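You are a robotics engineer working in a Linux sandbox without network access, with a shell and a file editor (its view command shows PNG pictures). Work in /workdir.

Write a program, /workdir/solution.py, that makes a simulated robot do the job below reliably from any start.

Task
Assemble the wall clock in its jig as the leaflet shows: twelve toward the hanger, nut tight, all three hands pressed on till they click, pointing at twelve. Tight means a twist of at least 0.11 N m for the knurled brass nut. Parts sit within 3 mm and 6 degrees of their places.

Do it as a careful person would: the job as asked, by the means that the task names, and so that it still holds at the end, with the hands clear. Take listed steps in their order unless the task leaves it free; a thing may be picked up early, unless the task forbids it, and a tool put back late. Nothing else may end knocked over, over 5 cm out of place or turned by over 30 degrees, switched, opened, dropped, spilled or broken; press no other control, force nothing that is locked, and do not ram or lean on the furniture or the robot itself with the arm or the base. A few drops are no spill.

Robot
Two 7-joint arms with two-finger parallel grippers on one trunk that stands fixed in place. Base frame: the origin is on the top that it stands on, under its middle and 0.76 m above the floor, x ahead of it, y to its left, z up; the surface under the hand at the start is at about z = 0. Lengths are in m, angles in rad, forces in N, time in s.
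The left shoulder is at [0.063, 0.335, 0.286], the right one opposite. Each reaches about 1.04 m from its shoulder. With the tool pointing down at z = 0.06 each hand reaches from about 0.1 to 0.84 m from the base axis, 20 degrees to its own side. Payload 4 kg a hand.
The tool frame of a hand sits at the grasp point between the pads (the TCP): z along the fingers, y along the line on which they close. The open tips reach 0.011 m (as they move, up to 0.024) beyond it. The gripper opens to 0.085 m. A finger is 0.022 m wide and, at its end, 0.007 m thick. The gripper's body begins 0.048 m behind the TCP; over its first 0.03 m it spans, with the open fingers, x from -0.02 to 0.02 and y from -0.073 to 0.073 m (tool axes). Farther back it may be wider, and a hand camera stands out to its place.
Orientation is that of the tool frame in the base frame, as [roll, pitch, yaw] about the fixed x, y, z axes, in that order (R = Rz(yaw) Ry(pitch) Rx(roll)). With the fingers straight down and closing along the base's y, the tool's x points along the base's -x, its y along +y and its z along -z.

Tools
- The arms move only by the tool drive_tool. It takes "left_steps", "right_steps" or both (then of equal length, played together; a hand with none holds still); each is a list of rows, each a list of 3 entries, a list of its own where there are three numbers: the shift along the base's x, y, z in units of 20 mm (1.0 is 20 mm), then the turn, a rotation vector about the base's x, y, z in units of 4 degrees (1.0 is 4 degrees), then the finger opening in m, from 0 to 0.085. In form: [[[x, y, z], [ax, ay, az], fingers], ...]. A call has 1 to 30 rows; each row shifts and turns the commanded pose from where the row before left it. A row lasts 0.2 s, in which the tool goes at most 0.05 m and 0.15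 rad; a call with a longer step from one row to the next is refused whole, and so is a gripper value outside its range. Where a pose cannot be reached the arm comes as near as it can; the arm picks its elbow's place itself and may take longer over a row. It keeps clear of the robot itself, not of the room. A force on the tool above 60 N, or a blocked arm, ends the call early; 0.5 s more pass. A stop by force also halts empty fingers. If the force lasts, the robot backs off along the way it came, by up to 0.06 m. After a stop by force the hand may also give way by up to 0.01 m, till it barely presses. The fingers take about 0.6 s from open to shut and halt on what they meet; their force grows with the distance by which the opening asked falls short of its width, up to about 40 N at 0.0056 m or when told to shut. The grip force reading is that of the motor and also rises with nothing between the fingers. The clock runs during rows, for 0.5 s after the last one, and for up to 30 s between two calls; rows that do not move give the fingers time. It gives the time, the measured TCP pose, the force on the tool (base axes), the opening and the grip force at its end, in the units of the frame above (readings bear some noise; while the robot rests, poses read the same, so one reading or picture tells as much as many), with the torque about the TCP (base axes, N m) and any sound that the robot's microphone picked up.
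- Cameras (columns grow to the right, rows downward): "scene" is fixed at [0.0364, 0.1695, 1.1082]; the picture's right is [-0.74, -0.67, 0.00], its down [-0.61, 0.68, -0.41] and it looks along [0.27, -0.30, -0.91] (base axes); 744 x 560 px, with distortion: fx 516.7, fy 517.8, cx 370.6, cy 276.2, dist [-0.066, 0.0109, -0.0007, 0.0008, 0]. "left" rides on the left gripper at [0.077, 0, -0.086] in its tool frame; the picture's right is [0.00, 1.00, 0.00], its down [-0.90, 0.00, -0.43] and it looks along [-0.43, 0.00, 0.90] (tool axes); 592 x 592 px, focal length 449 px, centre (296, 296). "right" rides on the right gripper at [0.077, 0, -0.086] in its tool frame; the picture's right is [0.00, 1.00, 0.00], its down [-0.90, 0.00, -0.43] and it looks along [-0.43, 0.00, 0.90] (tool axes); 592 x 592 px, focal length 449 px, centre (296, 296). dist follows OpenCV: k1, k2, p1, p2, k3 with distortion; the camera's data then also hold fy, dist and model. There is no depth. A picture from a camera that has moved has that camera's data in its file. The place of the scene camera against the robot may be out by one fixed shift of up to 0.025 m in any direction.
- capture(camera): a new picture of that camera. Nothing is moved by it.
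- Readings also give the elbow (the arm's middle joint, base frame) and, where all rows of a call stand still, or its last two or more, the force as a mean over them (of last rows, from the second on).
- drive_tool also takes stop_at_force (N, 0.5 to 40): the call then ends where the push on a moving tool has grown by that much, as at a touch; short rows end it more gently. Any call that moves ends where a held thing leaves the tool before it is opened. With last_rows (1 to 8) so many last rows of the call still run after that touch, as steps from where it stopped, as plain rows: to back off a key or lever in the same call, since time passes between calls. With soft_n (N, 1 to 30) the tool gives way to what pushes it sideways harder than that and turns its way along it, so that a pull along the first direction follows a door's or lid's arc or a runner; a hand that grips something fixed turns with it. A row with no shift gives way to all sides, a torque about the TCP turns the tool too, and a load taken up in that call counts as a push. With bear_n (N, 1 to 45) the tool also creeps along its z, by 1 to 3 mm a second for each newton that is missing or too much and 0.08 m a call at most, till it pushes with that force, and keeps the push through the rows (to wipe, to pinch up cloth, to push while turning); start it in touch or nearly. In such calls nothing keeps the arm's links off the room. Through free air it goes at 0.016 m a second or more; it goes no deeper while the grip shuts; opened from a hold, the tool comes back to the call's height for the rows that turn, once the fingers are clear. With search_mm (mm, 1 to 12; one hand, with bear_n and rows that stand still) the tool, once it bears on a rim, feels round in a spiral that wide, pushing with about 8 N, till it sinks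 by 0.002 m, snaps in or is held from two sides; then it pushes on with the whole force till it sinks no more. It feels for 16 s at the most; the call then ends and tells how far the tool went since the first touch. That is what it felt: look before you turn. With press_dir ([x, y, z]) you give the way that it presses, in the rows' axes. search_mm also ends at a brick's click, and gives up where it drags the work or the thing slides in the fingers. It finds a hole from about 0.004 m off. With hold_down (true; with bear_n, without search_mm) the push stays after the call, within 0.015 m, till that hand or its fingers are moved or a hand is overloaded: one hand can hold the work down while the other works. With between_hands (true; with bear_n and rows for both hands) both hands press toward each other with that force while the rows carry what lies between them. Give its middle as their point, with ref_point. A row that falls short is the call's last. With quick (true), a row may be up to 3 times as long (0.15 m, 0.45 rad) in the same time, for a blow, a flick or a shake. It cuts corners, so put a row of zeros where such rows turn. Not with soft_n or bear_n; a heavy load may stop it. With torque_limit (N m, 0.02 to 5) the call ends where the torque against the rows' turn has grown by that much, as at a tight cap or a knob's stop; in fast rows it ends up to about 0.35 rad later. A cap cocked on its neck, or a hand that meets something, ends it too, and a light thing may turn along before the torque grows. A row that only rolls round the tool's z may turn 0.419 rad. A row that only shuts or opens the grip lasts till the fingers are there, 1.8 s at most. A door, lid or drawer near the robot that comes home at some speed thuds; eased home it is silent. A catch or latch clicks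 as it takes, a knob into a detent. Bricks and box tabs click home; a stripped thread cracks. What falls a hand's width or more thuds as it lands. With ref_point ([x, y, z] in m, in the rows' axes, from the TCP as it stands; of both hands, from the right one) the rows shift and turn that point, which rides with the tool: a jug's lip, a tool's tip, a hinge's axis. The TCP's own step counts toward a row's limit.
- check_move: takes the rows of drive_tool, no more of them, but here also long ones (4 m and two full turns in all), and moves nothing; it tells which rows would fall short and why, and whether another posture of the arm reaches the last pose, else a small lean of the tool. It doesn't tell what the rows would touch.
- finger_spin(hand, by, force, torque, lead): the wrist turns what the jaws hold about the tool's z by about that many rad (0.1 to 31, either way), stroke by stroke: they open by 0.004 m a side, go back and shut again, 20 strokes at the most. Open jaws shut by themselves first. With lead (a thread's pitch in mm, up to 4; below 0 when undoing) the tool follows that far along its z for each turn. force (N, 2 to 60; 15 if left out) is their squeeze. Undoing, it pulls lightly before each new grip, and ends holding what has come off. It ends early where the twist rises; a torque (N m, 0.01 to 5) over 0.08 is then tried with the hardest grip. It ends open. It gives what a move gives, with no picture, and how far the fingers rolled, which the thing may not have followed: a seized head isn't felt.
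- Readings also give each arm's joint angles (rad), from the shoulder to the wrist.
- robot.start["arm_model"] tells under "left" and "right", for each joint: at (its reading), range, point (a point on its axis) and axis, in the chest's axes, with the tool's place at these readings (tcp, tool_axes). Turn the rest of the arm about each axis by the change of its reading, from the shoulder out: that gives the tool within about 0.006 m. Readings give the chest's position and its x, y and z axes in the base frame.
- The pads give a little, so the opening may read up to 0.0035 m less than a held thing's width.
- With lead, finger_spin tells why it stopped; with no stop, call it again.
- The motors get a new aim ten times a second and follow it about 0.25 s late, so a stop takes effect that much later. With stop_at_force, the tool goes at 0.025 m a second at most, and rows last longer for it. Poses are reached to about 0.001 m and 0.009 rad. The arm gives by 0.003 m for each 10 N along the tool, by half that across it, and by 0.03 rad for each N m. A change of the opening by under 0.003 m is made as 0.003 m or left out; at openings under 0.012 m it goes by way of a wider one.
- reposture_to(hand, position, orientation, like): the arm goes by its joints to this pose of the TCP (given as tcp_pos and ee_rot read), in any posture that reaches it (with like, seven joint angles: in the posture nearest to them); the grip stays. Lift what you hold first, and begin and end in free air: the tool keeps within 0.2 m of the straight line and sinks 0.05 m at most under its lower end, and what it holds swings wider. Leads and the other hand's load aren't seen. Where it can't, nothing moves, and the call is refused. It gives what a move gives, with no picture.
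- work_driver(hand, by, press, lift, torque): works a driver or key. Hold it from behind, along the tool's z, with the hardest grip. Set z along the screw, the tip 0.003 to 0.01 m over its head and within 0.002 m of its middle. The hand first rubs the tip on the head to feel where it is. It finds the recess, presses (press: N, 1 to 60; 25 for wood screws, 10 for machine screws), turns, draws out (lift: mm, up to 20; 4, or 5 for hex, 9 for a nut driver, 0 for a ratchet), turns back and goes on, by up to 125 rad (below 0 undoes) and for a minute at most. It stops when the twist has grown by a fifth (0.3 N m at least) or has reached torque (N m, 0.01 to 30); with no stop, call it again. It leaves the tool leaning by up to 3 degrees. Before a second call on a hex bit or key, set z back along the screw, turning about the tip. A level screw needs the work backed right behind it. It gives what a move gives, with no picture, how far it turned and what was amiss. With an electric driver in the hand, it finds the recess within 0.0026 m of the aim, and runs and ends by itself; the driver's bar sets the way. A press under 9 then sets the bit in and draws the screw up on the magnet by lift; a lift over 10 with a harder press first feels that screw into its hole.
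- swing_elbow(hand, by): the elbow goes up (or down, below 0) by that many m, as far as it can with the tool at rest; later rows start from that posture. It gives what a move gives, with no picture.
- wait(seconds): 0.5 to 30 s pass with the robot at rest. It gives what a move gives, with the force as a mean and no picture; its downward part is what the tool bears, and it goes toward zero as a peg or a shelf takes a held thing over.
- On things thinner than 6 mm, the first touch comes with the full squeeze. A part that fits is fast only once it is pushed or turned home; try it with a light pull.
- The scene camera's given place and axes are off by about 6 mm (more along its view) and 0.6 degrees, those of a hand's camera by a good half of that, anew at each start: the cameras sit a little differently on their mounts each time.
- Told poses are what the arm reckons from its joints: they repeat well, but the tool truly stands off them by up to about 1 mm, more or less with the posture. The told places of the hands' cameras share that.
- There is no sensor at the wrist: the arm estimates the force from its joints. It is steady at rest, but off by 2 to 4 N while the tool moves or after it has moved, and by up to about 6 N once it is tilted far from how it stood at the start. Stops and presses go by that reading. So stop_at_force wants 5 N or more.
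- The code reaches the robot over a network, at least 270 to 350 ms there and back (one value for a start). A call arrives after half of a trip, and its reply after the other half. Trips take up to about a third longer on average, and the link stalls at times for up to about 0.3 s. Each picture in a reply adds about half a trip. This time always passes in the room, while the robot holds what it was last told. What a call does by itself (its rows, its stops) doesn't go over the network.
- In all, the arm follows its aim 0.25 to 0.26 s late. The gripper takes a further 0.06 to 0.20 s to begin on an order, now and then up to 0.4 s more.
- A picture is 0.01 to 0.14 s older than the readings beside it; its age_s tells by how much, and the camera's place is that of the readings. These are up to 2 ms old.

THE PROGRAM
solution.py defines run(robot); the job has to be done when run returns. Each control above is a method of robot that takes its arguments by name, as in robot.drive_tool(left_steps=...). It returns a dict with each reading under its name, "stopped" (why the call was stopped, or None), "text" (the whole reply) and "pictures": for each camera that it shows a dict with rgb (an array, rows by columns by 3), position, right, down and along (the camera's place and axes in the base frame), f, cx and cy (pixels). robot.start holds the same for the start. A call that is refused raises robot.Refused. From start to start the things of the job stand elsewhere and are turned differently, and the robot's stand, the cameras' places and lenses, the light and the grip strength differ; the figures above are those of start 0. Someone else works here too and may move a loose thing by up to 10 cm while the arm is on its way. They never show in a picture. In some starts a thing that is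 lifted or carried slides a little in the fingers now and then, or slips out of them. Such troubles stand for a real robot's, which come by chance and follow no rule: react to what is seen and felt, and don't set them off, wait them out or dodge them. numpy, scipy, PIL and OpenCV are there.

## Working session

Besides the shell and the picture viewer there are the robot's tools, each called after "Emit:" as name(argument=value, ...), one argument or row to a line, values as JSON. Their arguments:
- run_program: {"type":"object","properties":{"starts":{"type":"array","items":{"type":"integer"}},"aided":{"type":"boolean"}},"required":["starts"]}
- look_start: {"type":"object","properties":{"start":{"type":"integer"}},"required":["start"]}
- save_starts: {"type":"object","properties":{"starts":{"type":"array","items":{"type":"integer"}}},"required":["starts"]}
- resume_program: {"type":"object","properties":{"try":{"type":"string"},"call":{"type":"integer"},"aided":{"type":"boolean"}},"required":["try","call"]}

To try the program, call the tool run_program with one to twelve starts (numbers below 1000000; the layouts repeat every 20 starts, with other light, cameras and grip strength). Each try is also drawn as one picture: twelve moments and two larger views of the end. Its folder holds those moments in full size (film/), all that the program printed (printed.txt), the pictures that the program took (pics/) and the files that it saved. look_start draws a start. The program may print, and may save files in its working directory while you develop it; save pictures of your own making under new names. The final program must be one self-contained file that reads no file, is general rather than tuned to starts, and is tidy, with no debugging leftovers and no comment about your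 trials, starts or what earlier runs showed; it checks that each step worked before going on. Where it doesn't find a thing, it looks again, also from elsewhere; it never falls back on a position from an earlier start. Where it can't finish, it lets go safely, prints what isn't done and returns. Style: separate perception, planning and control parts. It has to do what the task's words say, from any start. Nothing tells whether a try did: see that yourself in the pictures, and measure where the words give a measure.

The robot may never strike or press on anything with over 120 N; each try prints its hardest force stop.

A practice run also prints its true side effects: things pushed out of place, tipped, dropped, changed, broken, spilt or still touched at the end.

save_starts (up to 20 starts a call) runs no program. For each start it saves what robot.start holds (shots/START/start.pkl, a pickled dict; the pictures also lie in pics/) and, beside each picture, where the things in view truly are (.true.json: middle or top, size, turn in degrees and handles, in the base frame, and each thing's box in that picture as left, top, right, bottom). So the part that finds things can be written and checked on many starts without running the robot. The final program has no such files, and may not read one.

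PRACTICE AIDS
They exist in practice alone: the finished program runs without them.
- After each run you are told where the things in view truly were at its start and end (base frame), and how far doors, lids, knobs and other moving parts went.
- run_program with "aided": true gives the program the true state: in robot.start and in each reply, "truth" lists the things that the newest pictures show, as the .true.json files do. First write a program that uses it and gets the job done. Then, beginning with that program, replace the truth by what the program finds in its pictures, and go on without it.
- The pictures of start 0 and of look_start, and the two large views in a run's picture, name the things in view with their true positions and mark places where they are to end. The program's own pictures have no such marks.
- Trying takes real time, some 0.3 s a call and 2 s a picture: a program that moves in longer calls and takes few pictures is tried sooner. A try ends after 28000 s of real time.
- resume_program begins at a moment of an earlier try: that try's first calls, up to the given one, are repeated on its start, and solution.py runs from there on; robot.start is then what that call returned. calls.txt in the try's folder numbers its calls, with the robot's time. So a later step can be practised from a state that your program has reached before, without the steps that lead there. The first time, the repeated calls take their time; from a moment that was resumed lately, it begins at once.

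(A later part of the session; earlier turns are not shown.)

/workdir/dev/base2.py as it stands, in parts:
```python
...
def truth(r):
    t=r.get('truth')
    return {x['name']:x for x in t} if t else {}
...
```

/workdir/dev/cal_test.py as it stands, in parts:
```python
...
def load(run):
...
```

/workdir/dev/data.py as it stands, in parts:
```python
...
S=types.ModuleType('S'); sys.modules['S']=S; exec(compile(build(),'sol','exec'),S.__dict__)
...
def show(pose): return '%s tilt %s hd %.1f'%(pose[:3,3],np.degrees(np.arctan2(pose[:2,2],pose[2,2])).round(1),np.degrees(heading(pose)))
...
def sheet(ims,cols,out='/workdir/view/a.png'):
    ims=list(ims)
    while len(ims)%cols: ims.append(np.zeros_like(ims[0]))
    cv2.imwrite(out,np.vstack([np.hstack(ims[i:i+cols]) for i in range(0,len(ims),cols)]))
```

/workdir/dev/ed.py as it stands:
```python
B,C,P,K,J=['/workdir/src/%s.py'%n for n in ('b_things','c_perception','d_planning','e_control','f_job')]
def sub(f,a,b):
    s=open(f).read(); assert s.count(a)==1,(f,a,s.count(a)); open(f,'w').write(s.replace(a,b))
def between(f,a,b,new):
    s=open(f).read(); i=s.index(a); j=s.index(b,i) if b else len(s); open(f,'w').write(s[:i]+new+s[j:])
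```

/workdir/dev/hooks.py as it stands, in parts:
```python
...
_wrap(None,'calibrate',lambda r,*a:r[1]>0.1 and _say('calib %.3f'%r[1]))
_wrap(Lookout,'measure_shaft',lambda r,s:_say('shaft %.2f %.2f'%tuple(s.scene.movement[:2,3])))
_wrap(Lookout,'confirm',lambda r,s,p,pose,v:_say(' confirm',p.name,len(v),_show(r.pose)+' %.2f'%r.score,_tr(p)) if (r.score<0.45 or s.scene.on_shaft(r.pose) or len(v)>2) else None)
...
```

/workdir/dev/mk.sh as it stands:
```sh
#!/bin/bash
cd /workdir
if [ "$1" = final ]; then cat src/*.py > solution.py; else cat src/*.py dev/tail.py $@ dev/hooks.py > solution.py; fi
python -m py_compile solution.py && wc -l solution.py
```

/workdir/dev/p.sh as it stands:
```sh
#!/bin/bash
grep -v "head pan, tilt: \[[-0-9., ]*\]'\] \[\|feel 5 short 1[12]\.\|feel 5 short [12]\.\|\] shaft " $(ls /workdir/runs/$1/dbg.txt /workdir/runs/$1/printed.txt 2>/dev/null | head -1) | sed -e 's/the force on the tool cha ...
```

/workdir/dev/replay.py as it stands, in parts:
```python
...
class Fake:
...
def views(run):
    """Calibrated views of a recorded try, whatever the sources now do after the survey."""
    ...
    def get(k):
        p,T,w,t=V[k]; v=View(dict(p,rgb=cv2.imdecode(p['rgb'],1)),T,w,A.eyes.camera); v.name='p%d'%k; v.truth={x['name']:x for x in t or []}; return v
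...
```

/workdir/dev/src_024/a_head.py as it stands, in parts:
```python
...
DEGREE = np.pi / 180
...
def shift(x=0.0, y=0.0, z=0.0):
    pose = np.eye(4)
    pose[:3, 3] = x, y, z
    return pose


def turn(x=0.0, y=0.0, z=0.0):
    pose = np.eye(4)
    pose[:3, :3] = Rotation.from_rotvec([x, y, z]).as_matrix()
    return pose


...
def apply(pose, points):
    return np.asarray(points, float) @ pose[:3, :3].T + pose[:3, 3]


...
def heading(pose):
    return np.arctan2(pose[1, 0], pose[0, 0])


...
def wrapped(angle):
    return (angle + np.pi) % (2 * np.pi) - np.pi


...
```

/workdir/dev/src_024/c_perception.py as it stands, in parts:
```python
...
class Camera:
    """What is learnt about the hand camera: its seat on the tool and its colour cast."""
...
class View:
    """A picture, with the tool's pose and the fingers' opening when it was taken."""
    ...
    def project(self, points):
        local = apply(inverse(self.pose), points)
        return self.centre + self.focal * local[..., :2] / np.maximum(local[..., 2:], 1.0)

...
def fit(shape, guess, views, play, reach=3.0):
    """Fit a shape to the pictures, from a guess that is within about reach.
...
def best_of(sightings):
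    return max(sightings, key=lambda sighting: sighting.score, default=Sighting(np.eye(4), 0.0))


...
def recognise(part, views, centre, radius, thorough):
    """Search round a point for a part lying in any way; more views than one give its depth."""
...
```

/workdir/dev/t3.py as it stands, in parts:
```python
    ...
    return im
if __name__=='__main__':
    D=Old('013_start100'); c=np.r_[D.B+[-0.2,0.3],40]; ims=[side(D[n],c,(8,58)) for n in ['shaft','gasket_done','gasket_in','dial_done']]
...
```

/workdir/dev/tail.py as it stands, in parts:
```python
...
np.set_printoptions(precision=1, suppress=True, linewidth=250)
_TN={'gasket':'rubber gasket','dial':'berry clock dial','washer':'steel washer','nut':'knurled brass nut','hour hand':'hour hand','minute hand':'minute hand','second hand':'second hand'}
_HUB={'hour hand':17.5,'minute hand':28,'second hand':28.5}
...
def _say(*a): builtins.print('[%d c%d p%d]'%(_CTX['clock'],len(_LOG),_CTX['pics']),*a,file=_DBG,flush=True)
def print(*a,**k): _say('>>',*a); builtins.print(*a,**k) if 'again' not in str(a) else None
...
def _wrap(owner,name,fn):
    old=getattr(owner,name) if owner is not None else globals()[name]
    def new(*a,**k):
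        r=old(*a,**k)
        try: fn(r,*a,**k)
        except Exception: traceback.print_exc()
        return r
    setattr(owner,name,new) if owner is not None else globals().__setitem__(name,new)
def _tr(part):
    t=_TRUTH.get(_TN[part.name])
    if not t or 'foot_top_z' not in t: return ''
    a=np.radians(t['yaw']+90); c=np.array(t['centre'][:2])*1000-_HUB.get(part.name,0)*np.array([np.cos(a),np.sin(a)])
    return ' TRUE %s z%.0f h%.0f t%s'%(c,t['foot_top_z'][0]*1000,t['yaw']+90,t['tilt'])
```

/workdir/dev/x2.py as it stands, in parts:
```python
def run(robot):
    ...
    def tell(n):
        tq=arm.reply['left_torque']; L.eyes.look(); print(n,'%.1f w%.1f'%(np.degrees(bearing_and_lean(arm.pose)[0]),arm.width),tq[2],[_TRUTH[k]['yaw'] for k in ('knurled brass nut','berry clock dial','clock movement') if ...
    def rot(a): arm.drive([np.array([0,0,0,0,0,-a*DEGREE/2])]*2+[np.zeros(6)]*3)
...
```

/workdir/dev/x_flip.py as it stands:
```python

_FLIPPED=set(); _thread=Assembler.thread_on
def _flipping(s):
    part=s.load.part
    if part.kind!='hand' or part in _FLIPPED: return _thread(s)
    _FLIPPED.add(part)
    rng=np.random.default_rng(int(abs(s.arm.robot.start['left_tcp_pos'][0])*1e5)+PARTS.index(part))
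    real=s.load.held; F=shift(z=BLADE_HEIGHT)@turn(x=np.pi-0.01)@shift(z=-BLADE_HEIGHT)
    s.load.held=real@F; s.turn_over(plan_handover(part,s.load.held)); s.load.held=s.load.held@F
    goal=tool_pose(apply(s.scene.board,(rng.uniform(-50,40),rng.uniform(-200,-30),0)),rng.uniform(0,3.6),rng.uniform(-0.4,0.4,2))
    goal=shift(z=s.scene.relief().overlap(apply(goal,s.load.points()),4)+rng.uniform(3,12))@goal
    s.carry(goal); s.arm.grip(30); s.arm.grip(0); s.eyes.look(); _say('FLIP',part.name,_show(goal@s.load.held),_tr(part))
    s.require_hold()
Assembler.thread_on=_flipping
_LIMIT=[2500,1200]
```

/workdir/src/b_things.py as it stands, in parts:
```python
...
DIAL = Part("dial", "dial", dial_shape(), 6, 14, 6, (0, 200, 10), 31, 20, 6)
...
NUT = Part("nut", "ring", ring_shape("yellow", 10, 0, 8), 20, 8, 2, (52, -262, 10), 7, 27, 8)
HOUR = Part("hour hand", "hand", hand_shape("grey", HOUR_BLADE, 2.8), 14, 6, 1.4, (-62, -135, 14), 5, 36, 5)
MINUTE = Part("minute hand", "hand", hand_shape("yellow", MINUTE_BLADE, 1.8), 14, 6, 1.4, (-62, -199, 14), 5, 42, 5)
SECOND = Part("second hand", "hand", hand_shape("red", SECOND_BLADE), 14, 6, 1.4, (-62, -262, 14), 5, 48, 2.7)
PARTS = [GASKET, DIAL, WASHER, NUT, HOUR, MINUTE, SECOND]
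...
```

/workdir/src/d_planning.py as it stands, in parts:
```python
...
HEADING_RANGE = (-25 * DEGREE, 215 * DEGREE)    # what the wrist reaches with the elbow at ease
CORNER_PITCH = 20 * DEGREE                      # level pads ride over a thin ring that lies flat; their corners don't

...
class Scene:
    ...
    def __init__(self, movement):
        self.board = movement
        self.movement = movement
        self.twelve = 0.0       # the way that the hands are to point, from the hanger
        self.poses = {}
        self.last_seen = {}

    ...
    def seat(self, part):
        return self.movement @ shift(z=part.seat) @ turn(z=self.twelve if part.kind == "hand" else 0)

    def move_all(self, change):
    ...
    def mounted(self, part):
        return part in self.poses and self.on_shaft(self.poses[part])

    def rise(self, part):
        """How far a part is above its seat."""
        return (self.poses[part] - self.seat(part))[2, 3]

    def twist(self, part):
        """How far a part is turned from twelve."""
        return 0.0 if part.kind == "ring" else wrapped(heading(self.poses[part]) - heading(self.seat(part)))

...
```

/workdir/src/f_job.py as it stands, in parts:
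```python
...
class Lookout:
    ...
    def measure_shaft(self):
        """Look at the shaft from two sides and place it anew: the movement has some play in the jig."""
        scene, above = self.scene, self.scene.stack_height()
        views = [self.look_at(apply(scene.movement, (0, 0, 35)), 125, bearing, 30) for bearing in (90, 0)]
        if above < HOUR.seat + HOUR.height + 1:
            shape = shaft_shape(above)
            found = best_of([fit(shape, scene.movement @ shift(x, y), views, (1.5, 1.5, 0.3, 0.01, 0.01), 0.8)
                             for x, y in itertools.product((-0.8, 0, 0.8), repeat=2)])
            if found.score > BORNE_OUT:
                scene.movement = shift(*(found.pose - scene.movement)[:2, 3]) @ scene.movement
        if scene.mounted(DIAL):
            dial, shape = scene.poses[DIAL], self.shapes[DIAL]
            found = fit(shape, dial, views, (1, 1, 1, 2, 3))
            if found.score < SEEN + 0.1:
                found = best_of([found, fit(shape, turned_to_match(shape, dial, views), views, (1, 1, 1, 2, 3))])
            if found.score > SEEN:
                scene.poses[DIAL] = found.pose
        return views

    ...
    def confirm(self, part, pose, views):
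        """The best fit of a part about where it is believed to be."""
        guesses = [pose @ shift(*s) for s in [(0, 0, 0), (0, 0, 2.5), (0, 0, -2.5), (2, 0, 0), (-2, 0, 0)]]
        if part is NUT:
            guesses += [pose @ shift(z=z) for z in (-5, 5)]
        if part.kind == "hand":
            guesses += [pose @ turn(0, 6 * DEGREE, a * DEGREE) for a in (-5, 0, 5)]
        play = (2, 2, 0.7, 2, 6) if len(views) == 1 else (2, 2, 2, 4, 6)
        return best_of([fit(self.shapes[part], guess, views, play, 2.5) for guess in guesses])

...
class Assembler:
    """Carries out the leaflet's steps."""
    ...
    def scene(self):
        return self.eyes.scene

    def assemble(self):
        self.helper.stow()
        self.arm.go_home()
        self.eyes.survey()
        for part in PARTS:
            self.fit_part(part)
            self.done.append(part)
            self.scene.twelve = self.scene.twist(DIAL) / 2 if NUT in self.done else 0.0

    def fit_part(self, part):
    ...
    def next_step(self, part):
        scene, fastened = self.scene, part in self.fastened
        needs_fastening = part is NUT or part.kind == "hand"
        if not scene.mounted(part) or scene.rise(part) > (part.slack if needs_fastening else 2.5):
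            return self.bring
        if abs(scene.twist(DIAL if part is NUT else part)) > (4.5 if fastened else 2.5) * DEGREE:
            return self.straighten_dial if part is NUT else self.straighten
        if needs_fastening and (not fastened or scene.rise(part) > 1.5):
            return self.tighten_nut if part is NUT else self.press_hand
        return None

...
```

```bash
cd /workdir; python - <<'E'
import pickle,glob
for f in sorted(glob.glob('/workdir/runs/028*/log.pkl')+glob.glob('/workdir/runs/022*/log.pkl')):
    st,L=pickle.load(open(f,'rb')); out=[]
    for i,(n,k,r) in enumerate(L):
        for t in r.get('truth') or []:
            if 'dial' in t['name'] and n=='capture' and abs(t['yaw']+90)<15 and (not out or out[-1][1]!=t['yaw']+90): out.append((i,t['yaw']+90))
    spins=[i for i,(n,k,r) in enumerate(L) if n=='finger_spin']
    print(f[14:26],out,spins[0],spins[-1])
E
sed -n 1,200p dev/replay.py | head -30
```

```text
022_start200 [(68, 0.0), (129, -1.0), (158, -2.0)] 119 124
022_start201 [(64, 0.0), (127, 1.0), (145, 0.0)] 117 122
022_start202 [(66, 4.0), (72, 1.0), (128, -3.0), (197, -4.0)] 118 123
022_start203 [(66, 0.0), (129, -2.0), (160, -3.0)] 119 124
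022_start204 [(66, 1.0), (144, 0.0), (194, -1.0)] 134 139
022_start205 [(65, 0.0), (137, 1.0), (154, 2.0), (204, 1.0)] 129 149
022_start206 [(71, 4.0), (77, 0.0), (133, -1.0), (151, -2.0)] 123 128
022_start207 [(67, 0.0), (128, -3.0)] 118 123
022_start208 [(67, 0.0), (127, 2.0), (145, 1.0)] 118 122
022_start209 [(66, 0.0), (127, -1.0), (147, -2.0)] 117 122
022_start210 [(64, 0.0), (144, -1.0)] 116 121
022_start211 [(67, 0.0), (130, -2.0), (159, -3.0)] 120 125
028_start402 [(69, 0.0)] 121 136
028_start404 [(70, 0.0), (142, -3.0)] 122 137
028_start405 [(66, 0.0), (140, -4.0)] 120 135
028_start408 [(66, 0.0), (138, 1.0)] 118 133
028_start411 [(66, 0.0), (140, -6.0)] 120 135
028_start413 [(64, 0.0), (136, -3.0)] 116 131
from data import *
class End(Exception): pass
class Fake:
    class Refused(Exception): pass
    def __init__(s,run,upto=None):
        s.start,s.log=pickle.load(open(glob.glob('/workdir/runs/%s/log.pkl'%run)[0],'rb')); s.i=0; s.upto=upto or len(s.log); s.truth={}
    def __getattr__(s,n):
        def f(**kw):
            if s.i>=s.upto or s.log[s.i][0]!=n: raise End('%d %s'%(s.i,n))
            r=dict(s.log[s.i][2]); s.i+=1
            r['pictures']={k:dict(v,rgb=cv2.imdecode(v['rgb'],1)) for k,v in r['pictures'].items()}
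            for t in r.get('truth') or []: s.truth[t['name']]=t
            return r
        return f
def replay(run,upto=None,check=False):
    """Re-run the current sources on a recorded try. Returns assembler, views."""
    R=Fake(run,upto); A=S.Assembler(R); V=[]
    old=A.arm.photograph
    def ph(c):
        v=old(c); v.name='p%d c%d'%(len(V)+1,R.i); v.truth=dict(R.truth); V.append(v); return v
    A.arm.photograph=ph
    try: A.assemble()
    except (End,S.Trouble,S.Setback) as e: print('replay ended:',repr(e))
    return A,V
def views(run):
    """Calibrated views of a recorded try, whatever the sources now do after the survey."""
    R=Fake(run); A=S.Assembler(R)
    A.arm.ease=lambda: (A.arm.go_home() if any(x[0]=='reposture_to' for x in R.log[R.i:R.i+2]) else None)
    try: A.helper.stow(); A.arm.go_home(); A.eyes.survey()
    except Exception as e: print('survey',repr(e))
```

```bash
cd /workdir/dev; cat > t16.py <<'E'
from replay import *
import sys
from multiprocessing import Pool
def one(run):
    R=Fake(run); A=S.Assembler(R); out=[]
    old=A.eyes.measure_shaft
    def ms():
        v=old()
        if A.scene.mounted(S.DIAL):
            t=R.truth.get('berry clock dial'); m=R.truth.get('clock movement')
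            out.append('%.1f(%s)'%(np.degrees(S.heading(A.scene.poses[S.DIAL])),t and t['yaw']+90))
        return v
    A.eyes.measure_shaft=ms
    try: A.assemble()
    except Exception as e: out.append(repr(e)[:30])
    return '%s mov %.1f '%(run,np.degrees(S.heading(A.scene.movement)))+' '.join(out)
if __name__=='__main__':
    runs=[r.split('/')[-1] for p in sys.argv[1:] for r in sorted(glob.glob('/workdir/runs/'+p))]
    with Pool(6) as p:
        for r in p.imap(one,runs): print(r)
E
nproc; time python t16.py '028*' '024_start31[2-7]'
```

```text
2
hour hand: the arm fell short; trying again
028_start402 mov -0.3 -0.1(0.0) -0.1(0.0) -0.3(0.0) -0.3(0.0) End('156 drive_tool')
028_start404 mov 0.0 0.4(0.0) 0.4(0.0) 0.4(0.0) -3.4(-3.0) End('157 drive_tool')
028_start405 mov -0.0 0.1(0.0) -0.0(0.0) -0.1(0.0) -4.0(-4.0) End('155 drive_tool')
028_start408 mov 0.0 -0.1(0.0) -0.0(0.0) -0.1(0.0) 0.9(1.0) End('153 drive_tool')
028_start411 mov 0.2 0.1(0.0) 0.0(0.0) 0.1(0.0) -3.1(-6.0) End('155 drive_tool')
028_start413 mov -0.2 -0.3(0.0) -0.3(0.0) -0.3(0.0) -3.4(-3.0) End('151 drive_tool')
024_start312 mov -0.1 0.3(None) 0.2(None) 0.2(None) -2.2(None) -2.5(None) -2.7(None) -2.7(None) -3.3(None) -3.3(None) -3.2(None)
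024_start313 mov -0.2 0.1(None) 0.1(None) -0.1(None) -1.9(None) -2.4(None) -2.8(None) -2.8(None) -2.9(None) -2.9(None) -3.0(None)
024_start314 mov 0.0 0.4(None) 0.4(None) 0.3(None) -2.3(None) -3.2(None) -3.2(None) -3.2(None) -3.2(None) -3.2(None) -3.2(None) -3.2(None)
024_start315 mov -0.3 -0.3(None) -0.3(None) -0.3(None) -2.6(None) -3.4(None) -3.4(None) -3.4(None) -3.4(None) -3.5(None) -3.4(None) -3.4(None)
024_start316 mov -0.0 -0.2(None) -0.2(None) -0.1(None) -4.0(None) -4.6(None) -4.8(None) -4.7(None) -4.8(None) -4.8(None) -4.7(None) -4.8(None)
024_start317 mov 0.2 0.2(None) 0.2(None) 0.2(None) -0.2(None) -1.3(None) -1.3(None) -1.3(None) -1.3(None) -1.3(None) -1.3(None)
real	3m24.171s
user	6m22.632s
sys	0m4.872s
```

```bash
cd /workdir/dev; python - <<'E'
from ed import *
sub(P,'''        self.twelve = 0.0       # the way that the hands are to point, from the hanger
''','')
sub(P,'''        return self.movement @ shift(z=part.seat) @ turn(z=self.twelve if part.kind == "hand" else 0)
''','''        """Where a part is to be put; the hands point midway between the hanger and the dial's twelve."""
        angle = self.skew(DIAL) / 2 if part.kind == "hand" else DIAL_LEAD
        return self.movement @ shift(z=part.seat) @ turn(z=angle)
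''')
sub(P,'''    def twist(self, part):
        """How far a part is turned from twelve."""
''','''    def skew(self, part):
        """How far a part is turned from the hanger."""
        return wrapped(heading(self.poses[part]) - heading(self.movement))

    def twist(self, part):
        """How far a part is turned from its seat."""
''')
sub(P,'''        return (self.poses[part] - self.seat(part))[2, 3]''','''        return (self.poses[part] - self.movement)[2, 3] - part.seat''')
sub(P,'CORNER_PITCH =','DIAL_LEAD = 2 * DEGREE                          # the nut drags the dial back by about this as it tightens\nCORNER_PITCH =')
sub(J,'''            self.scene.twelve = self.scene.twist(DIAL) / 2 if NUT in self.done else 0.0
''','')
sub(J,'''        if abs(scene.twist(DIAL if part is NUT else part)) > (4.5 if fastened else 2.5) * DEGREE:
''','''        if part is NUT:
            twist = scene.skew(DIAL) if fastened else scene.twist(DIAL)
        else:
            twist = scene.twist(part)
        if abs(twist) > (4 if fastened else 2.5) * DEGREE:
''')
sub(J,'''            found = fit(shape, dial, views, (1, 1, 1, 2, 3))
''','''            found = best_of([fit(shape, dial @ turn(z=a * DEGREE), views, (1, 1, 1, 2, 3)) for a in (0, -4, 4, -8, 8)])
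''')
E
cat >> x_flip.py <<'E'
DIAL_LEAD=-5*DEGREE
def _lead(r,s,*a):
    global DIAL_LEAD; DIAL_LEAD=2*DEGREE
_wrap(Assembler,'tighten_nut',_lead)
E
python - <<'E'
from ed import *
sub('/workdir/dev/tail.py',"_say('shaft %.2f %.2f'%tuple(s.scene.movement[:2,3])))","(_say('shaft %.2f %.2f'%tuple(s.scene.movement[:2,3])),s.scene.mounted(DIAL) and abs(s.scene.skew(DIAL)-_CTX.get('skew',9))>0.015 and (_CTX.update(skew=s.scene.skew(DIAL)),_say(' dial skew %.1f'%np.degrees(_CTX['skew']),_tr(DIAL)))))")
E
cd ..; dev/mk.sh dev/x_flip.py
```

```text
1816 solution.py
Traceback (most recent call last):
  File "<stdin>", line 2, in <module>
  File "/workdir/dev/ed.py", line 3, in sub
    s=open(f).read(); assert s.count(a)==1,(f,a,s.count(a)); open(f,'w').write(s.replace(a,b))
                             ^^^^^^^^^^^^^
AssertionError: ('/workdir/dev/tail.py', "_say('shaft %.2f %.2f'%tuple(s.scene.movement[:2,3])))", 0)
```

Emit:
run_program(
  starts=[402,405,413,408],
  aided=true,
)

```text
start 402: the program ran to its end; ended at 1386 s after 439 calls; force stops 0; side effects: none; picture: runs/030_start402/film.png
truly, at the start (base frame, m): rubber gasket middle [0.307, -0.005, 0.054], turned -90.0 degrees; berry clock dial middle [0.255, 0.33, 0.057], turned -55.0 degrees; steel washer middle [0.307, -0.07, 0.053], turned -90.0 degrees; knurled brass nut middle [0.307, -0.132, 0.054], turned -90.0 degrees; hour hand middle [0.21, -0.005, 0.057], turned -90.0 degrees; minute hand middle [0.221, -0.069, 0.057], turned -90.0 degrees; second hand middle [0.221, -0.132, 0.058], turned -90.0 degrees; leaflet middle [0.58, -0.115, 0.373], turned -90.0 degrees; drying box door middle [0.451, -0.076, 0.127], turned to 0.0 degrees (shut 0.0, open 110.0); drying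 box knob middle [0.444, -0.254, 0.08], turned to -35.0 degrees (shut -35.0, open 35.0); press screw middle [0.67, 0.319, 0.203], turned to 0.0 degrees (shut 0.0, open 1620.0); clock movement middle [0.268, 0.13, 0.066], turned -90.0 degrees; drying box cord middle [0.421, -0.39, 0.031]; clock work board middle [0.255, 0.13, 0.03], turned -90.0 degrees; press ram middle [0.67, 0.3, 0.101], slid to 0.0 (shut 0.0, open 0.036); press plate middle [0.67, 0.3, 0.069], slid to -0.0 (shut 0.0, open 0.014)
truly, at the end (base frame, m): berry clock dial middle [0.255, 0.129, 0.067], turned -88.0 degrees; steel washer middle [0.255, 0.129, 0.066], turned -83.0 degrees; knurled brass nut middle [0.255, 0.13, 0.071], turned -116.0 degrees; hour hand middle [0.273, 0.13, 0.079], turned -88.0 degrees; minute hand middle [0.283, 0.13, 0.085], turned -90.0 degrees; second hand middle [0.181, 0.1, 0.079], turned -98.0 degrees; clock movement middle [0.268, 0.13, 0.066], turned -90.0 degrees; clock work board middle [0.255, 0.13, 0.03], turned -90.0 degrees; leaflet middle [0.58, -0.115, 0.373], turned -90.0 degrees; drying box door middle [0.451, -0.076, 0.127], turned to 0.0 degrees (shut 0.0, open 110.0)
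truly, parts that move: drying box door turns from 0 (shut) to 110 (open) degrees: 0 at the start, 0 to 0 on the way, 0 at the end; drying box knob turns from -35 (shut) to 35 (open) degrees: -35 at the start, -35 to -35 on the way, -35 at the end; press screw turns from 0 (shut) to 1620 (open) degrees: 0 at the start, 0 to 0 on the way, 0 at the end; press ram slides from 0 (shut) to 36 (open) mm: 0 at the start, 0 to 0 on the way, 0 at the end; press plate slides from 0 (shut) to 14 (open) mm: -0 at the start, -0 to -0 on the way, -0 at the end; kitchen scale tare button slides from 0 (shut) to 2 (open) mm: -0 at the start, -0 to -0 on the way, -0 at the end
Stopped: the second hand lies where the fingers can't get at it
Not fitted: second hand

start 405: the program ran to its end; ended at 856 s after 263 calls; force stops 0; side effects: none; picture: runs/030_start405/film.png
truly, at the start (base frame, m): rubber gasket middle [0.357, -0.005, 0.054], turned -90.0 degrees; berry clock dial middle [0.305, 0.33, 0.057], turned -55.0 degrees; steel washer middle [0.357, -0.07, 0.053], turned -90.0 degrees; knurled brass nut middle [0.357, -0.132, 0.054], turned -90.0 degrees; hour hand middle [0.26, -0.005, 0.057], turned -90.0 degrees; minute hand middle [0.271, -0.069, 0.057], turned -90.0 degrees; second hand middle [0.271, -0.132, 0.058], turned -90.0 degrees; leaflet middle [0.63, -0.115, 0.373], turned -90.0 degrees; drying box door middle [0.501, -0.076, 0.127], turned to 0.0 degrees (shut 0.0, open 110.0); drying box knob middle [0.494, -0.254, 0.08], turned to -35.0 degrees (shut -35.0, open 35.0); drying box plug middle [0.42, -0.448, 0.16], turned 180.0 degrees; clock movement middle [0.318, 0.13, 0.066], turned -90.0 degrees; clock work board middle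 [0.305, 0.13, 0.03], turned -90.0 degrees; press screw middle [0.72, 0.319, 0.203], turned to 0.0 degrees (shut 0.0, open 1620.0); drying box cord middle [0.471, -0.39, 0.031]; press ram middle [0.72, 0.3, 0.101], slid to 0.0 (shut 0.0, open 0.036)
truly, at the end (base frame, m): berry clock dial middle [0.305, 0.129, 0.067], turned -87.0 degrees; hour hand middle [0.269, 0.25, 0.042], turned -88.0 degrees; minute hand middle [0.271, -0.069, 0.057], turned -90.0 degrees; second hand middle [0.271, -0.132, 0.058], turned -90.0 degrees; clock work board middle [0.305, 0.13, 0.03], turned -90.0 degrees; drying box door middle [0.501, -0.076, 0.127], turned to 0.0 degrees (shut 0.0, open 110.0); leaflet middle [0.63, -0.115, 0.373], turned -90.0 degrees
truly, parts that move: drying box door turns from 0 (shut) to 110 (open) degrees: 0 at the start, 0 to 0 on the way, 0 at the end; drying box knob turns from -35 (shut) to 35 (open) degrees: -35 at the start, -35 to -35 on the way, -35 at the end; press screw turns from 0 (shut) to 1620 (open) degrees: 0 at the start, 0 to 0 on the way, 0 at the end; press ram slides from 0 (shut) to 36 (open) mm: 0 at the start, 0 to 0 on the way, 0 at the end; press plate slides from 0 (shut) to 14 (open) mm: -0 at the start, -0 to -0 on the way, -0 at the end; kitchen scale tare button slides from 0 (shut) to 2 (open) mm: -0 at the start, -0 to -0 on the way, -0 at the end
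Stopped: the hour hand lies where the fingers can't get at it
Not fitted: hour hand, minute hand, second hand

start 413: the program ran to its end; ended at 753 s after 226 calls; force stops 0; side effects: none; picture: runs/030_start413/film.png
truly, at the start (base frame, m): rubber gasket middle [0.357, -0.105, 0.054], turned -90.0 degrees; berry clock dial middle [0.305, 0.23, 0.057], turned -55.0 degrees; steel washer middle [0.357, -0.17, 0.053], turned -90.0 degrees; knurled brass nut middle [0.357, -0.232, 0.054], turned -90.0 degrees; hour hand middle [0.261, -0.105, 0.057], turned -90.0 degrees; minute hand middle [0.271, -0.169, 0.057], turned -90.0 degrees; second hand middle [0.272, -0.232, 0.058], turned -90.0 degrees; leaflet middle [0.63, -0.215, 0.373], turned -90.0 degrees; drying box plug middle [0.42, -0.548, 0.16], turned -180.0 degrees; drying box door middle [0.501, -0.176, 0.127], turned to 0.0 degrees (shut 0.0, open 110.0); drying box knob middle [0.494, -0.354, 0.08], turned to -35.0 degrees (shut -35.0, open 35.0); press screw middle [0.72, 0.22, 0.203], turned to 0.0 degrees (shut 0.0, open 1620.0); drying box cord middle [0.472, -0.49, 0.031]; press ram middle [0.72, 0.2, 0.101], slid to 0.0 (shut 0.0, open 0.036); clock movement middle [0.318, 0.03, 0.066], turned -90.0 degrees; press plate middle [0.72, 0.2, 0.069], slid to -0.0 (shut 0.0, open 0.014)
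truly, at the end (base frame, m): berry clock dial middle [0.305, 0.029, 0.067], turned -87.0 degrees; hour hand middle [0.266, -0.152, 0.043], turned -69.0 degrees; minute hand middle [0.271, -0.168, 0.057], turned -90.0 degrees; second hand middle [0.271, -0.232, 0.058], turned -90.0 degrees; clock work board middle [0.305, 0.03, 0.03], turned -90.0 degrees; leaflet middle [0.63, -0.215, 0.373], turned -90.0 degrees; drying box door middle [0.501, -0.176, 0.127], turned to 0.0 degrees (shut 0.0, open 110.0)
truly, parts that move: drying box door turns from 0 (shut) to 110 (open) degrees: 0 at the start, 0 to 0 on the way, 0 at the end; drying box knob turns from -35 (shut) to 35 (open) degrees: -35 at the start, -35 to -35 on the way, -35 at the end; press screw turns from 0 (shut) to 1620 (open) degrees: 0 at the start, 0 to 0 on the way, 0 at the end; press ram slides from 0 (shut) to 36 (open) mm: 0 at the start, 0 to 0 on the way, 0 at the end; press plate slides from 0 (shut) to 14 (open) mm: -0 at the start, -0 to -0 on the way, -0 at the end
Stopped: the hour hand lies where the fingers can't get at it
Not fitted: hour hand, minute hand, second hand

start 408: the program ran to its end; ended at 1934 s after 661 calls; force stops 0; side effects: none; picture: runs/030_start408/film.png
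truly, at the start (base frame, m): rubber gasket middle [0.307, -0.005, 0.054], turned -90.0 degrees; berry clock dial middle [0.255, 0.33, 0.057], turned -55.0 degrees; steel washer middle [0.307, -0.07, 0.053], turned -90.0 degrees; knurled brass nut middle [0.307, -0.132, 0.054], turned -90.0 degrees; hour hand middle [0.21, -0.005, 0.057], turned -90.0 degrees; minute hand middle [0.221, -0.069, 0.057], turned -90.0 degrees; second hand middle [0.221, -0.132, 0.058], turned -90.0 degrees; leaflet middle [0.58, -0.115, 0.373], turned -90.0 degrees; drying box door middle [0.451, -0.076, 0.127], turned to 0.0 degrees (shut 0.0, open 110.0); drying box knob middle [0.444, -0.254, 0.08], turned to -35.0 degrees (shut -35.0, open 35.0); drying box plug middle [0.37, -0.448, 0.16], turned 180.0 degrees; clock movement middle [0.268, 0.13, 0.066], turned -90.0 degrees; clock work board middle [0.255, 0.13, 0.03], turned -90.0 degrees; drying box cord middle [0.421, -0.39, 0.031]; press screw middle [0.67, 0.319, 0.203], turned to 0.0 degrees (shut 0.0, open 1620.0)
truly, at the end (base frame, m): berry clock dial middle [0.256, 0.13, 0.067], turned -89.0 degrees; steel washer middle [0.256, 0.13, 0.066], turned -82.0 degrees; knurled brass nut middle [0.256, 0.13, 0.071], turned -113.0 degrees; hour hand middle [0.273, 0.131, 0.079], turned -89.0 degrees; minute hand middle [0.283, 0.131, 0.084], turned 90.0 degrees; second hand middle [0.222, -0.132, 0.058], turned -90.0 degrees; clock movement middle [0.269, 0.13, 0.066], turned -90.0 degrees; clock work board middle [0.255, 0.13, 0.03], turned -90.0 degrees; drying box door middle [0.451, -0.076, 0.127], turned to 0.0 degrees (shut 0.0, open 110.0); leaflet middle [0.58, -0.115, 0.373], turned -90.0 degrees
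truly, parts that move: drying box door turns from 0 (shut) to 110 (open) degrees: 0 at the start, 0 to 0 on the way, 0 at the end; drying box knob turns from -35 (shut) to 35 (open) degrees: -35 at the start, -35 to -35 on the way, -35 at the end; press screw turns from 0 (shut) to 1620 (open) degrees: 0 at the start, 0 to 0 on the way, 0 at the end; press ram slides from 0 (shut) to 36 (open) mm: 0 at the start, 0 to 0 on the way, 0 at the end; kitchen scale tare button slides from 0 (shut) to 2 (open) mm: -0 at the start, -0 to -0 on the way, -0 at the end; press plate slides from 0 (shut) to 14 (open) mm: -0 at the start, -0 to -0 on the way, -0 at the end
Stopped: the minute hand could not be fitted
Not fitted: minute hand, second hand
```

```bash
cd /workdir; for r in 402 405 413; do echo == $r; dev/p.sh 030_start$r 1 200 175 | grep -v "home \|heard: snap\|feel 24\|TWIST\|joint 6, 7" | awk -F'[[ ]' '$2>470'; done
```

```text
== 402
[490 c147 p38] !! finger_spin None ['fingers rolled: -3.142', 'strokes: 2'] [0.2551, 0.1304, 0.0961] 0.0297 [ 1.3 0.4 0.6 2.4 -0.4 0.5 -2.1]
[517 c154 p40] confirm dial 2 [255.9 127.2 60.7] t[-1. 0.] h-6.1 0.61 TRUE [255. 129.] z60 h-6 t0
[522 c157 p41] confirm dial 3 [255.9 127.2 60.7] t[-0. 0.] h-6.1 0.63 TRUE [255. 129.] z60 h-6 t0
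[542 c167 p43] confirm nut 2 [256.7 127.5 67.1] t[ 1. -1.] h-5.6 0.45 TRUE [255. 129.] z67 h155 t0
[617 c185 p45] confirm nut 2 [256.4 128.1 66.5] t[ 1. -1.] h1.6 0.41 TRUE [255. 130.] z67 h-25 t0
[703 c214 p49] FLIP hour hand [267.8 16.2 76.7] t[171. 166.] h72.1 TRUE [289.9 54.8] z40 h227 t180
[703 c214 p49] >> hour hand: it left the fingers; trying again
[732 c225 p53] inspect hour hand [267.4 27.4 43.9] t[180. 178.] h46.4 0.38 TRUE [289.9 54.8] z40 h227 t180
[732 c225 p53] grasp hour hand (([263.5, 21.7, 63.8]), ([56.4, 0. , -0. ]), 'cost 6.7 open 28 spare 1.0', ([0., 0., 3.]), )
[752 c227 p54] confirm hour hand 4 [267.4 27.4 44.7] t[179. 179.] h46.5 0.34 TRUE [289.9 54.8] z40 h227 t180
[758 c232 p55] held hour hand [-0.7 -0.1 -0.1] [-0.3 -1.9 2.9] TRUE [290.4 54.4] z44 h225 t178
[819 c249 p56] held hour hand [ 1. -0. 1.4] [-0.5 -1. 1. ] TRUE [315. 30.2] z125 h260 t45
[848 c261 p59] confirm hour hand 2 [256. 128.9 76.9] t[ 5. -2.] h1.5 0.43 TRUE [254.5 130.4] z74 h2 t6
[872 c272 p61] confirm hour hand 2 [256.2 128.6 75.4] t[-0. -2.] h1.5 0.44 TRUE [254.5 130.4] z76 h2 t0
[958 c301 p65] FLIP minute hand [216.5 -7.2 86.5] t[163. 166.] h172.1 TRUE [168.1 10.7] z39 h-16 t161
[958 c301 p65] >> minute hand: it left the fingers; trying again
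[991 c312 p69] inspect minute hand [222.3 -7.6 55.8] t[-19. 7.] h162.0 0.43 TRUE [168.1 10.7] z39 h-16 t161
[991 c312 p69] grasp minute hand (([221.4, -7.3, 82.3]), ([-18., 0., -0.]), 'cost 8.9 open 28 spare 0.2', ([0., 0., 3.]), )
[1016 c314 p70] confirm minute hand 4 [222.8 -7.8 57.9] t[-21. 8.] h162.2 0.42 TRUE [168.1 10.7] z39 h-16 t161
[1023 c319 p71] set down [238.6 -41.6 57.5] t[21. 0.] h-1.0 [180. 0. -0.]
[1050 c329 p74] confirm minute hand 1 [237.3 -42.2 55.2] t[17. 1.] h-1.4 0.42 TRUE [293. -41.5] z40 h179 t180
[1050 c329 p74] grasp minute hand (([244.8, -41.9, 79.4]), ([-1.4, -0.7, 17.2]), 'cost 1.2 open 28 spare 1.6', ([0., 0., 3.]), )
[1053 c331 p75] confirm minute hand 2 [237.5 -42.4 47.9] t[11. -0.] h-1.3 0.44 TRUE [293. -41.5] z40 h179 t180
[1053 c331 p75] >> minute hand: it is no longer where it was; trying again
[1082 c342 p79] inspect minute hand [237.9 -42.1 46. ] t[-180. 177.] h-1.5 0.50 TRUE [293. -41.5] z40 h179 t180
[1082 c342 p79] grasp minute hand (([237.9, -42. , 65.3]), ([-1.5, 0. , -0. ]), 'cost 4.5 open 28 spare 1.6', ([0., 0., 3.]), )
[1108 c344 p80] confirm minute hand 4 [238. -42.6 45.9] t[-179. 175.] h-1.2 0.48 TRUE [293. -41.5] z40 h179 t180
[1115 c349 p81] held minute hand [ 0.2 -0.2 0.1] [ 0.7 -2.1 -0.5] TRUE [293. -41.] z43 h180 t178
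[1193 c371 p83] feel 5 short 7.6 F [0.8, 1.3, 0.8]
[1196 c374 p84] feel 5 short 6.9 F [0.9, 0.4, 1.4]
[1213 c384 p87] confirm minute hand 2 [256.4 128.6 82.8] t[ 6. -1.] h0.2 0.57 TRUE [255. 130.5] z78 h1 t6
[1237 c395 p89] confirm minute hand 2 [256.6 127.7 81.4] t[-0. -0.] h0.0 0.51 TRUE [255. 130.] z82 h0 t0
[1252 c404 p92] held second hand [ 1. -0.1 0.2] [-0. 0.5 0. ] TRUE [ 192.5 -132. ] z60 h0 t0
[1323 c424 p93] FLIP second hand [208.3 90.7 94.9] t[-162. -164.] h147.8 TRUE [152.8 104. ] z62 h-8 t157
[1323 c424 p93] >> second hand: it left the fingers; trying again
[1357 c435 p97] inspect second hand [209. 93.5 68.6] t[ -7. -14.] h165.5 0.35 TRUE [152.8 104. ] z62 h-8 t157
[1357 c435 p97] grasp second hand None
[1357 c435 p97] >> Stopped: the second hand lies where the fingers can't get at it
[1385 c439 p97] >> Not fitted: second hand
[1385 c439 p97] end cpu 191
== 405
[494 c149 p38] !! finger_spin None ['fingers rolled: -3.142', 'strokes: 2'] [0.3048, 0.1303, 0.0939] 0.0295 [ 1.3 0.5 0.8 2.3 -0.6 0.6 -1.8]
[520 c156 p40] confirm dial 2 [306.8 129.7 60. ] t[ 0. -0.] h-4.9 0.74 TRUE [305. 129.] z60 h-5 t0
[524 c159 p41] confirm dial 3 [306.8 129.7 60. ] t[-0. -0.] h-4.9 0.73 TRUE [305. 129.] z60 h-5 t0
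[544 c169 p43] confirm nut 2 [305.9 130.4 67. ] t[ 2. -0.] h-5.1 0.47 TRUE [305. 130.] z67 h155 t0
[619 c187 p45] confirm nut 2 [305.9 130.5 66.6] t[ 1. -1.] h2.0 0.41 TRUE [305. 130.] z67 h-23 t0
[706 c216 p49] FLIP hour hand [257.8 54.6 97.1] t[ 172. -179.] h68.8 TRUE [261.6 43.6] z37 h-72 t6
[706 c216 p49] >> hour hand: it left the fingers; trying again
[735 c227 p53] inspect hour hand [263.1 43.6 45.3] t[ 180. -180.] h-72.2 0.48 TRUE [261.6 43.6] z37 h-72 t6
[735 c227 p53] grasp hour hand (([264.1, 36.7, 64.6]), ([97.8, 0. , -0. ]), 'cost 10.6 open 28 spare 1.6', ([0., 0., 3.]), )
[755 c229 p54] confirm hour hand 4 [263.2 43.6 46.3] t[178. 180.] h-72.4 0.47 TRUE [261.6 43.6] z37 h-72 t6
[762 c234 p55] held hour hand [-0.2 0.2 0.2] [ 2.4 -0.6 -0.9] TRUE [261.6 43.6] z40 h-72 t4
[762 c234 p55] set down [340.4 259.6 45.5] t[-180. 178.] h0.8 [170. 0. -0.]
[789 c246 p58] confirm hour hand 1 [340.5 259.1 46. ] t[174. 178.] h-4.9 0.01 TRUE [251.5 249.4] z37 h2 t6
[828 c259 p64] inspect hour hand [252.4 250.2 40. ] t[ 6. -2.] h1.9 0.58 TRUE [251.5 249.4] z37 h2 t6
[828 c259 p64] grasp hour hand None
[828 c259 p64] >> Stopped: the hour hand lies where the fingers can't get at it
[855 c263 p64] >> Not fitted: hour hand, minute hand, second hand
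[855 c263 p64] end cpu 106
== 413
[488 c144 p38] !! finger_spin None ['fingers rolled: -3.142', 'strokes: 2'] [0.305, 0.0293, 0.0938] 0.0307 [ 1.4 0.6 0.8 2. -0.6 0.8 -2. ]
[514 c151 p40] confirm dial 2 [304.1 28.4 60.5] t[-0. 0.] h-7.0 0.74 TRUE [305. 29.] z60 h-7 t0
[519 c154 p41] confirm dial 3 [304.1 28.3 60.4] t[-0. -0.] h-7.0 0.72 TRUE [305. 29.] z60 h-7 t0
[539 c164 p43] confirm nut 2 [304.5 28.6 67.5] t[ 1. -1.] h-4.9 0.46 TRUE [305. 30.] z67 h156 t0
[615 c182 p45] confirm nut 2 [304.6 29.2 66.7] t[ 0. -3.] h2.1 0.40 TRUE [305. 30.] z67 h-23 t0
[694 c211 p49] FLIP hour hand [ 277.5 -146.1 82.4] t[ 166. -180.] h-158.7 TRUE [ 249.7 -158.3] z40 h21 t180
[694 c211 p49] >> hour hand: it left the fingers; trying again
[728 c222 p53] inspect hour hand [ 282.1 -146.3 40.1] t[-4. -4.] h-158.8 0.42 TRUE [ 249.7 -158.3] z40 h21 t180
[728 c222 p53] grasp hour hand None
[728 c222 p53] >> Stopped: the hour hand lies where the fingers can't get at it
[753 c226 p53] >> Not fitted: hour hand, minute hand, second hand
[753 c226 p53] end cpu 65
```

```bash
cd /workdir; dev/p.sh 030_start408 1 200 165 | grep -v "home \|heard: snap\|feel 24\|TWIST\|joint 6, 7" | awk -F'[[ ]' '$2>690' | head -24; sed -n 30,60p dev/replay.py; sed -n 20,60p dev/data.py
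```

```text
[709 c217 p50] FLIP hour hand [273.1 74.9 97.6] t[ 176. -162.] h-163.9 TRUE [240. 61.8] z64 h14 t165
[709 c217 p50] >> hour hand: it left the fingers; trying again
[742 c228 p54] inspect hour hand [274.4 72.1 72.7] t[-167. -169.] h-167.9 0.25 TRUE [240. 61.8] z64 h14 t165
[806 c241 p60] inspect hour hand [254.9 186.4 60.8] t[-8. 55.] h174.1 0.12 TRUE [240. 61.8] z64 h14 t165
[861 c252 p65] inspect hour hand [273.4 71.1 65.5] t[10. 5.] h-166.8 0.27 TRUE [240. 61.8] z64 h14 t165
[913 c262 p69] inspect hour hand [274.5 71.8 72.9] t[-165. -175.] h-166.9 0.35 TRUE [240. 61.8] z64 h14 t165
[913 c262 p69] grasp hour hand (([247.9, 65.5, 98.3]), ([23.1, 0. , -0. ]), 'cost 14.7 open 19 spare 0.1', ([27, 0, 5]), )
[939 c264 p70] confirm hour hand 4 [274.5 71.9 72.2] t[-167. -172.] h-167.9 0.36 TRUE [240. 61.8] z64 h14 t165
[946 c269 p71] set down [284.2 241. 46.8] t[165. 177.] h-1.0 [190. 0. -0.]
[973 c280 p74] confirm hour hand 1 [286.3 239.5 50.4] t[165. 176.] h3.5 0.01 TRUE [297.3 251.3] z40 h-81 t90
[1005 c292 p79] inspect hour hand [255.3 187.7 62.7] t[-25. 24.] h145.5 0.11 TRUE [297.3 251.3] z40 h-81 t90
[1092 c309 p85] inspect hour hand [283. 229.8 45.9] t[-98. 91.] h9.5 0.41 TRUE [297.3 251.3] z40 h-81 t90
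[1092 c309 p85] grasp hour hand (([289.1, 235.1, 68.7]), ([19.5, 0. , -0. ]), 'cost 6.9 open 14 spare 3.5', ([0., 0., 3.]), np.True_)
[1113 c311 p86] confirm hour hand 4 [282.9 229.9 46.6] t[-99. 91.] h9.5 0.37 TRUE [297.3 251.3] z40 h-81 t90
[1180 c333 p88] held hour hand [-1.6 0.4 -0.1] [ 0.2 -0.6 -0.3] TRUE [318. 28.2] z128 h260 t45
[1209 c345 p91] confirm hour hand 2 [254.9 132.2 76.9] t[ 6. -1.] h-6.1 0.43 TRUE [254.6 130.8] z74 h-6 t6
[1213 c348 p92] confirm hour hand 3 [254.9 132.2 76.9] t[ 6. -1.] h-6.0 0.43 TRUE [254.6 130.8] z74 h-6 t6
[1232 c358 p94] confirm hour hand 2 [255.5 132.4 76.8] t[ 6. -1.] h1.2 0.45 TRUE [254.5 130.7] z74 h1 t6
[1256 c369 p96] confirm hour hand 2 [256.1 131.6 75.3] t[ 0. -1.] h0.9 0.45 TRUE [255.5 129.7] z76 h1 t0
[1345 c396 p99] >> minute hand: the arm fell short; trying again
[1346 c397 p99] set down [268.1 1.3 64.1] t[-180. -179.] h0.0 [ 0. 0. -0.]
[1360 c406 p100] confirm minute hand 1 [269. 1.5 65.2] t[ 174. -180.] h8.7 0.04 TRUE [320.8 16.9] z40 h203 t180
[1396 c418 p105] inspect minute hand [269.6 -2.8 39.8] t[ 4. -1.] h22.9 0.56 TRUE [320.8 16.9] z40 h203 t180
[1418 c420 p106] confirm minute hand 4 [269.6 -2.7 39.4] t[ 5. -1.] h23.0 0.55 TRUE [320.8 16.9] z40 h203 t180
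    except Exception as e: print('survey',repr(e))
    V=[None]; w=85
    for i,(n,kw,r) in enumerate(R.log):
        w=r.get('left_width',w/1000)*1000
        if n=='capture':
            p=r['pictures']['left']; told=shift(*1000*np.array(p['position'])); told[:3,:3]=Rotation.from_matrix(np.c_[p['right'],p['down'],p['along']]).as_matrix()
            V.append((p,shift(z=A.arm.datum)@told@inverse(CAMERA_MOUNT),w,r.get('truth')))
    def get(k):
        p,T,w,t=V[k]; v=View(dict(p,rgb=cv2.imdecode(p['rgb'],1)),T,w,A.eyes.camera); v.name='p%d'%k; v.truth={x['name']:x for x in t or []}; return v
    return A,get
        s.cam=Camera(); s.cam.mount=CAMERA_MOUNT@shift(*x[:3])@turn(*x[3:]); s.c={}; s.x=x
        s.B=np.array(s.L[0]['truth']['clock movement']['centre'][:2])*1000-[13,0]
    def rec(s,n): return s.L[n] if isinstance(n,int) else next(d for d in s.L if d['name'][3:]==n)
    def __getitem__(s,n):
        d=s.rec(n)
        if d['name'] not in s.c:
            C=d['camb'].copy(); C[:3,3]*=1000
            v=View(dict(d['pic'],rgb=cv2.imread(d['file'])[:,:,::-1]),C@inverse(CAMERA_MOUNT),d['w']*1000,s.cam); v.truth=d['truth']; v.name=d['name']; s.c[d['name']]=v
        return s.c[d['name']]
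def show(pose): return '%s tilt %s hd %.1f'%(pose[:3,3],np.degrees(np.arctan2(pose[:2,2],pose[2,2])).round(1),np.degrees(heading(pose)))
def draw(v,shape,pose,size=300,half=None,gamma=0.6):
    pts,px,n,w,_=v.trace(shape,pose)
    if len(px)==0: return np.zeros((size,size,3),np.uint8)
    c=(px.min(0)+px.max(0))/2; half=half or (px.max(0)-px.min(0)).max()/2+10; k=size/2/half
    im=cv2.warpAffine((255*(v.rgb[:,:,::-1]/255)**gamma).astype(np.uint8),np.array([[-k,0,size/2+k*c[0]],[0,-k,size/2+k*c[1]]]),(size,size),flags=cv2.INTER_CUBIC)
    st=v.edge_strength(px,n,np.array([-.6,0,.6])).max(1)
    for p,s in zip(px,st): cv2.circle(im,tuple(np.rint((size/2-k*(p-c))*16).astype(int)),14,(0,255,0) if s>0.35 else (255,0,255),-1,cv2.LINE_AA,4)
    cv2.putText(im,getattr(v,'name',''),(2,12),0,0.4,(0,255,255),1)
    return im
def sheet(ims,cols,out='/workdir/view/a.png'):
    ims=list(ims)
    while len(ims)%cols: ims.append(np.zeros_like(ims[0]))
    cv2.imwrite(out,np.vstack([np.hstack(ims[i:i+cols]) for i in range(0,len(ims),cols)]))
```

```bash
cd /workdir/dev; cat > t17.py <<'E'
from replay import *
import pickle
def P(x,y,z,h,tx=0,ty=0,flip=False):
    p=shift(x,y,z)@turn(-ty*DEGREE,tx*DEGREE,0)@turn(z=h*DEGREE)
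    return p@turn(x=np.pi) if flip else p
cases=[('030_start402',HOUR,51,1,(267,27,44)),('030_start402',MINUTE,67,1,(222,-8,56)),('030_start402',MINUTE,77,1,(238,-42,46)),('030_start402',SECOND,95,1,(209,93,68)),
('030_start405',HOUR,51,0,(263,44,45)),('030_start405',HOUR,62,0,(252,250,40)),('030_start413',HOUR,51,1,(282,-146,43)),('030_start408',HOUR,52,1,(274,72,72)),('030_start408',MINUTE,103,1,(270,-3,43)),('024_start323',MINUTE,51,1,(223,-98,45))]
out=[];last=None
for run,part,k,flip,c in cases:
    if run!=last: A,get=views(run); last=run
    V=[get(k+i) for i in range(3)]
    f=recognise(part,V,np.array(c,float),45,True)
    out.append((run,part.name,flip,f.pose,[(dict(rgb=v.rgb.astype(np.uint8),f=v.focal,cx=v.centre[0]+.5,cy=v.centre[1]+.5),v.tool,v.opening) for v in V],A.eyes.camera.mount,A.eyes.camera.cast))
    print(run,part.name,flip,show(f.pose),'%.2f'%f.score,flush=True)
pickle.dump(out,open('flips.pkl','wb'))
E
time python t17.py; cat > t18.py <<'E'
from data import *
def load(f='flips.pkl'):
    for run,name,flip,pose,vs,mount,cast in pickle.load(open(f,'rb')):
        c=Camera(); c.mount,c.cast=mount,cast
        yield run,next(p for p in PARTS if p.name==name),flip,pose,[View(p,t,w,c) for p,t,w in vs]
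def crop(v,pt,half=40,size=200):
    c=v.project(pt[None])[0]; k=size/2/half
    return cv2.warpAffine((255*(v.rgb[:,:,::-1]/255)**0.6).astype(np.uint8),np.array([[-k,0,size/2+k*c[0]],[0,-k,size/2+k*c[1]]]),(size,size),flags=cv2.INTER_CUBIC)
if __name__=='__main__':
    ims=[]
    for run,part,flip,pose,V in load():
        for v in V:
            im=crop(v,apply(pose,(4,0,3))); cv2.putText(im,'%s %s'%(run[-3:],'FLIP' if flip else 'up'),(2,12),0,0.45,(0,255,255),1); ims.append(im)
    sheet(ims,6)
E
python t18.py
```

```text
030_start402 hour hand 1 [267.4  27.4  44. ] tilt [180.  177.8] hd 46.4 0.38
030_start402 minute hand 1 [222.4  -7.6  55.9] tilt [-19.5   6.5] hd 162.0 0.43
030_start402 minute hand 1 [237.9 -42.1  45. ] tilt [-179.9  177.1] hd -1.5 0.51
030_start402 second hand 1 [209.5  93.3  72.2] tilt [-158.5 -178.9] hd 167.9 0.45
030_start405 hour hand 0 [263.1  43.6  46.2] tilt [ 179.8 -179.8] hd -72.2 0.48
030_start405 hour hand 0 [252.4 250.2  40.3] tilt [ 5.7 -1.6] hd 1.9 0.58
030_start413 hour hand 1 [ 282.1 -146.3   38.9] tilt [-4.  -4.5] hd -158.8 0.42
030_start408 hour hand 1 [274.4  72.1  72.6] tilt [-167.1 -168.9] hd -167.9 0.36
030_start408 minute hand 1 [269.6  -2.8  39.4] tilt [ 3.7 -1. ] hd 22.9 0.56
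024_start323 minute hand 1 [223.6 -97.6  46.6] tilt [179.6 179.7] hd -9.9 0.56
real	4m32.455s
user	4m27.562s
sys	0m1.383s
```

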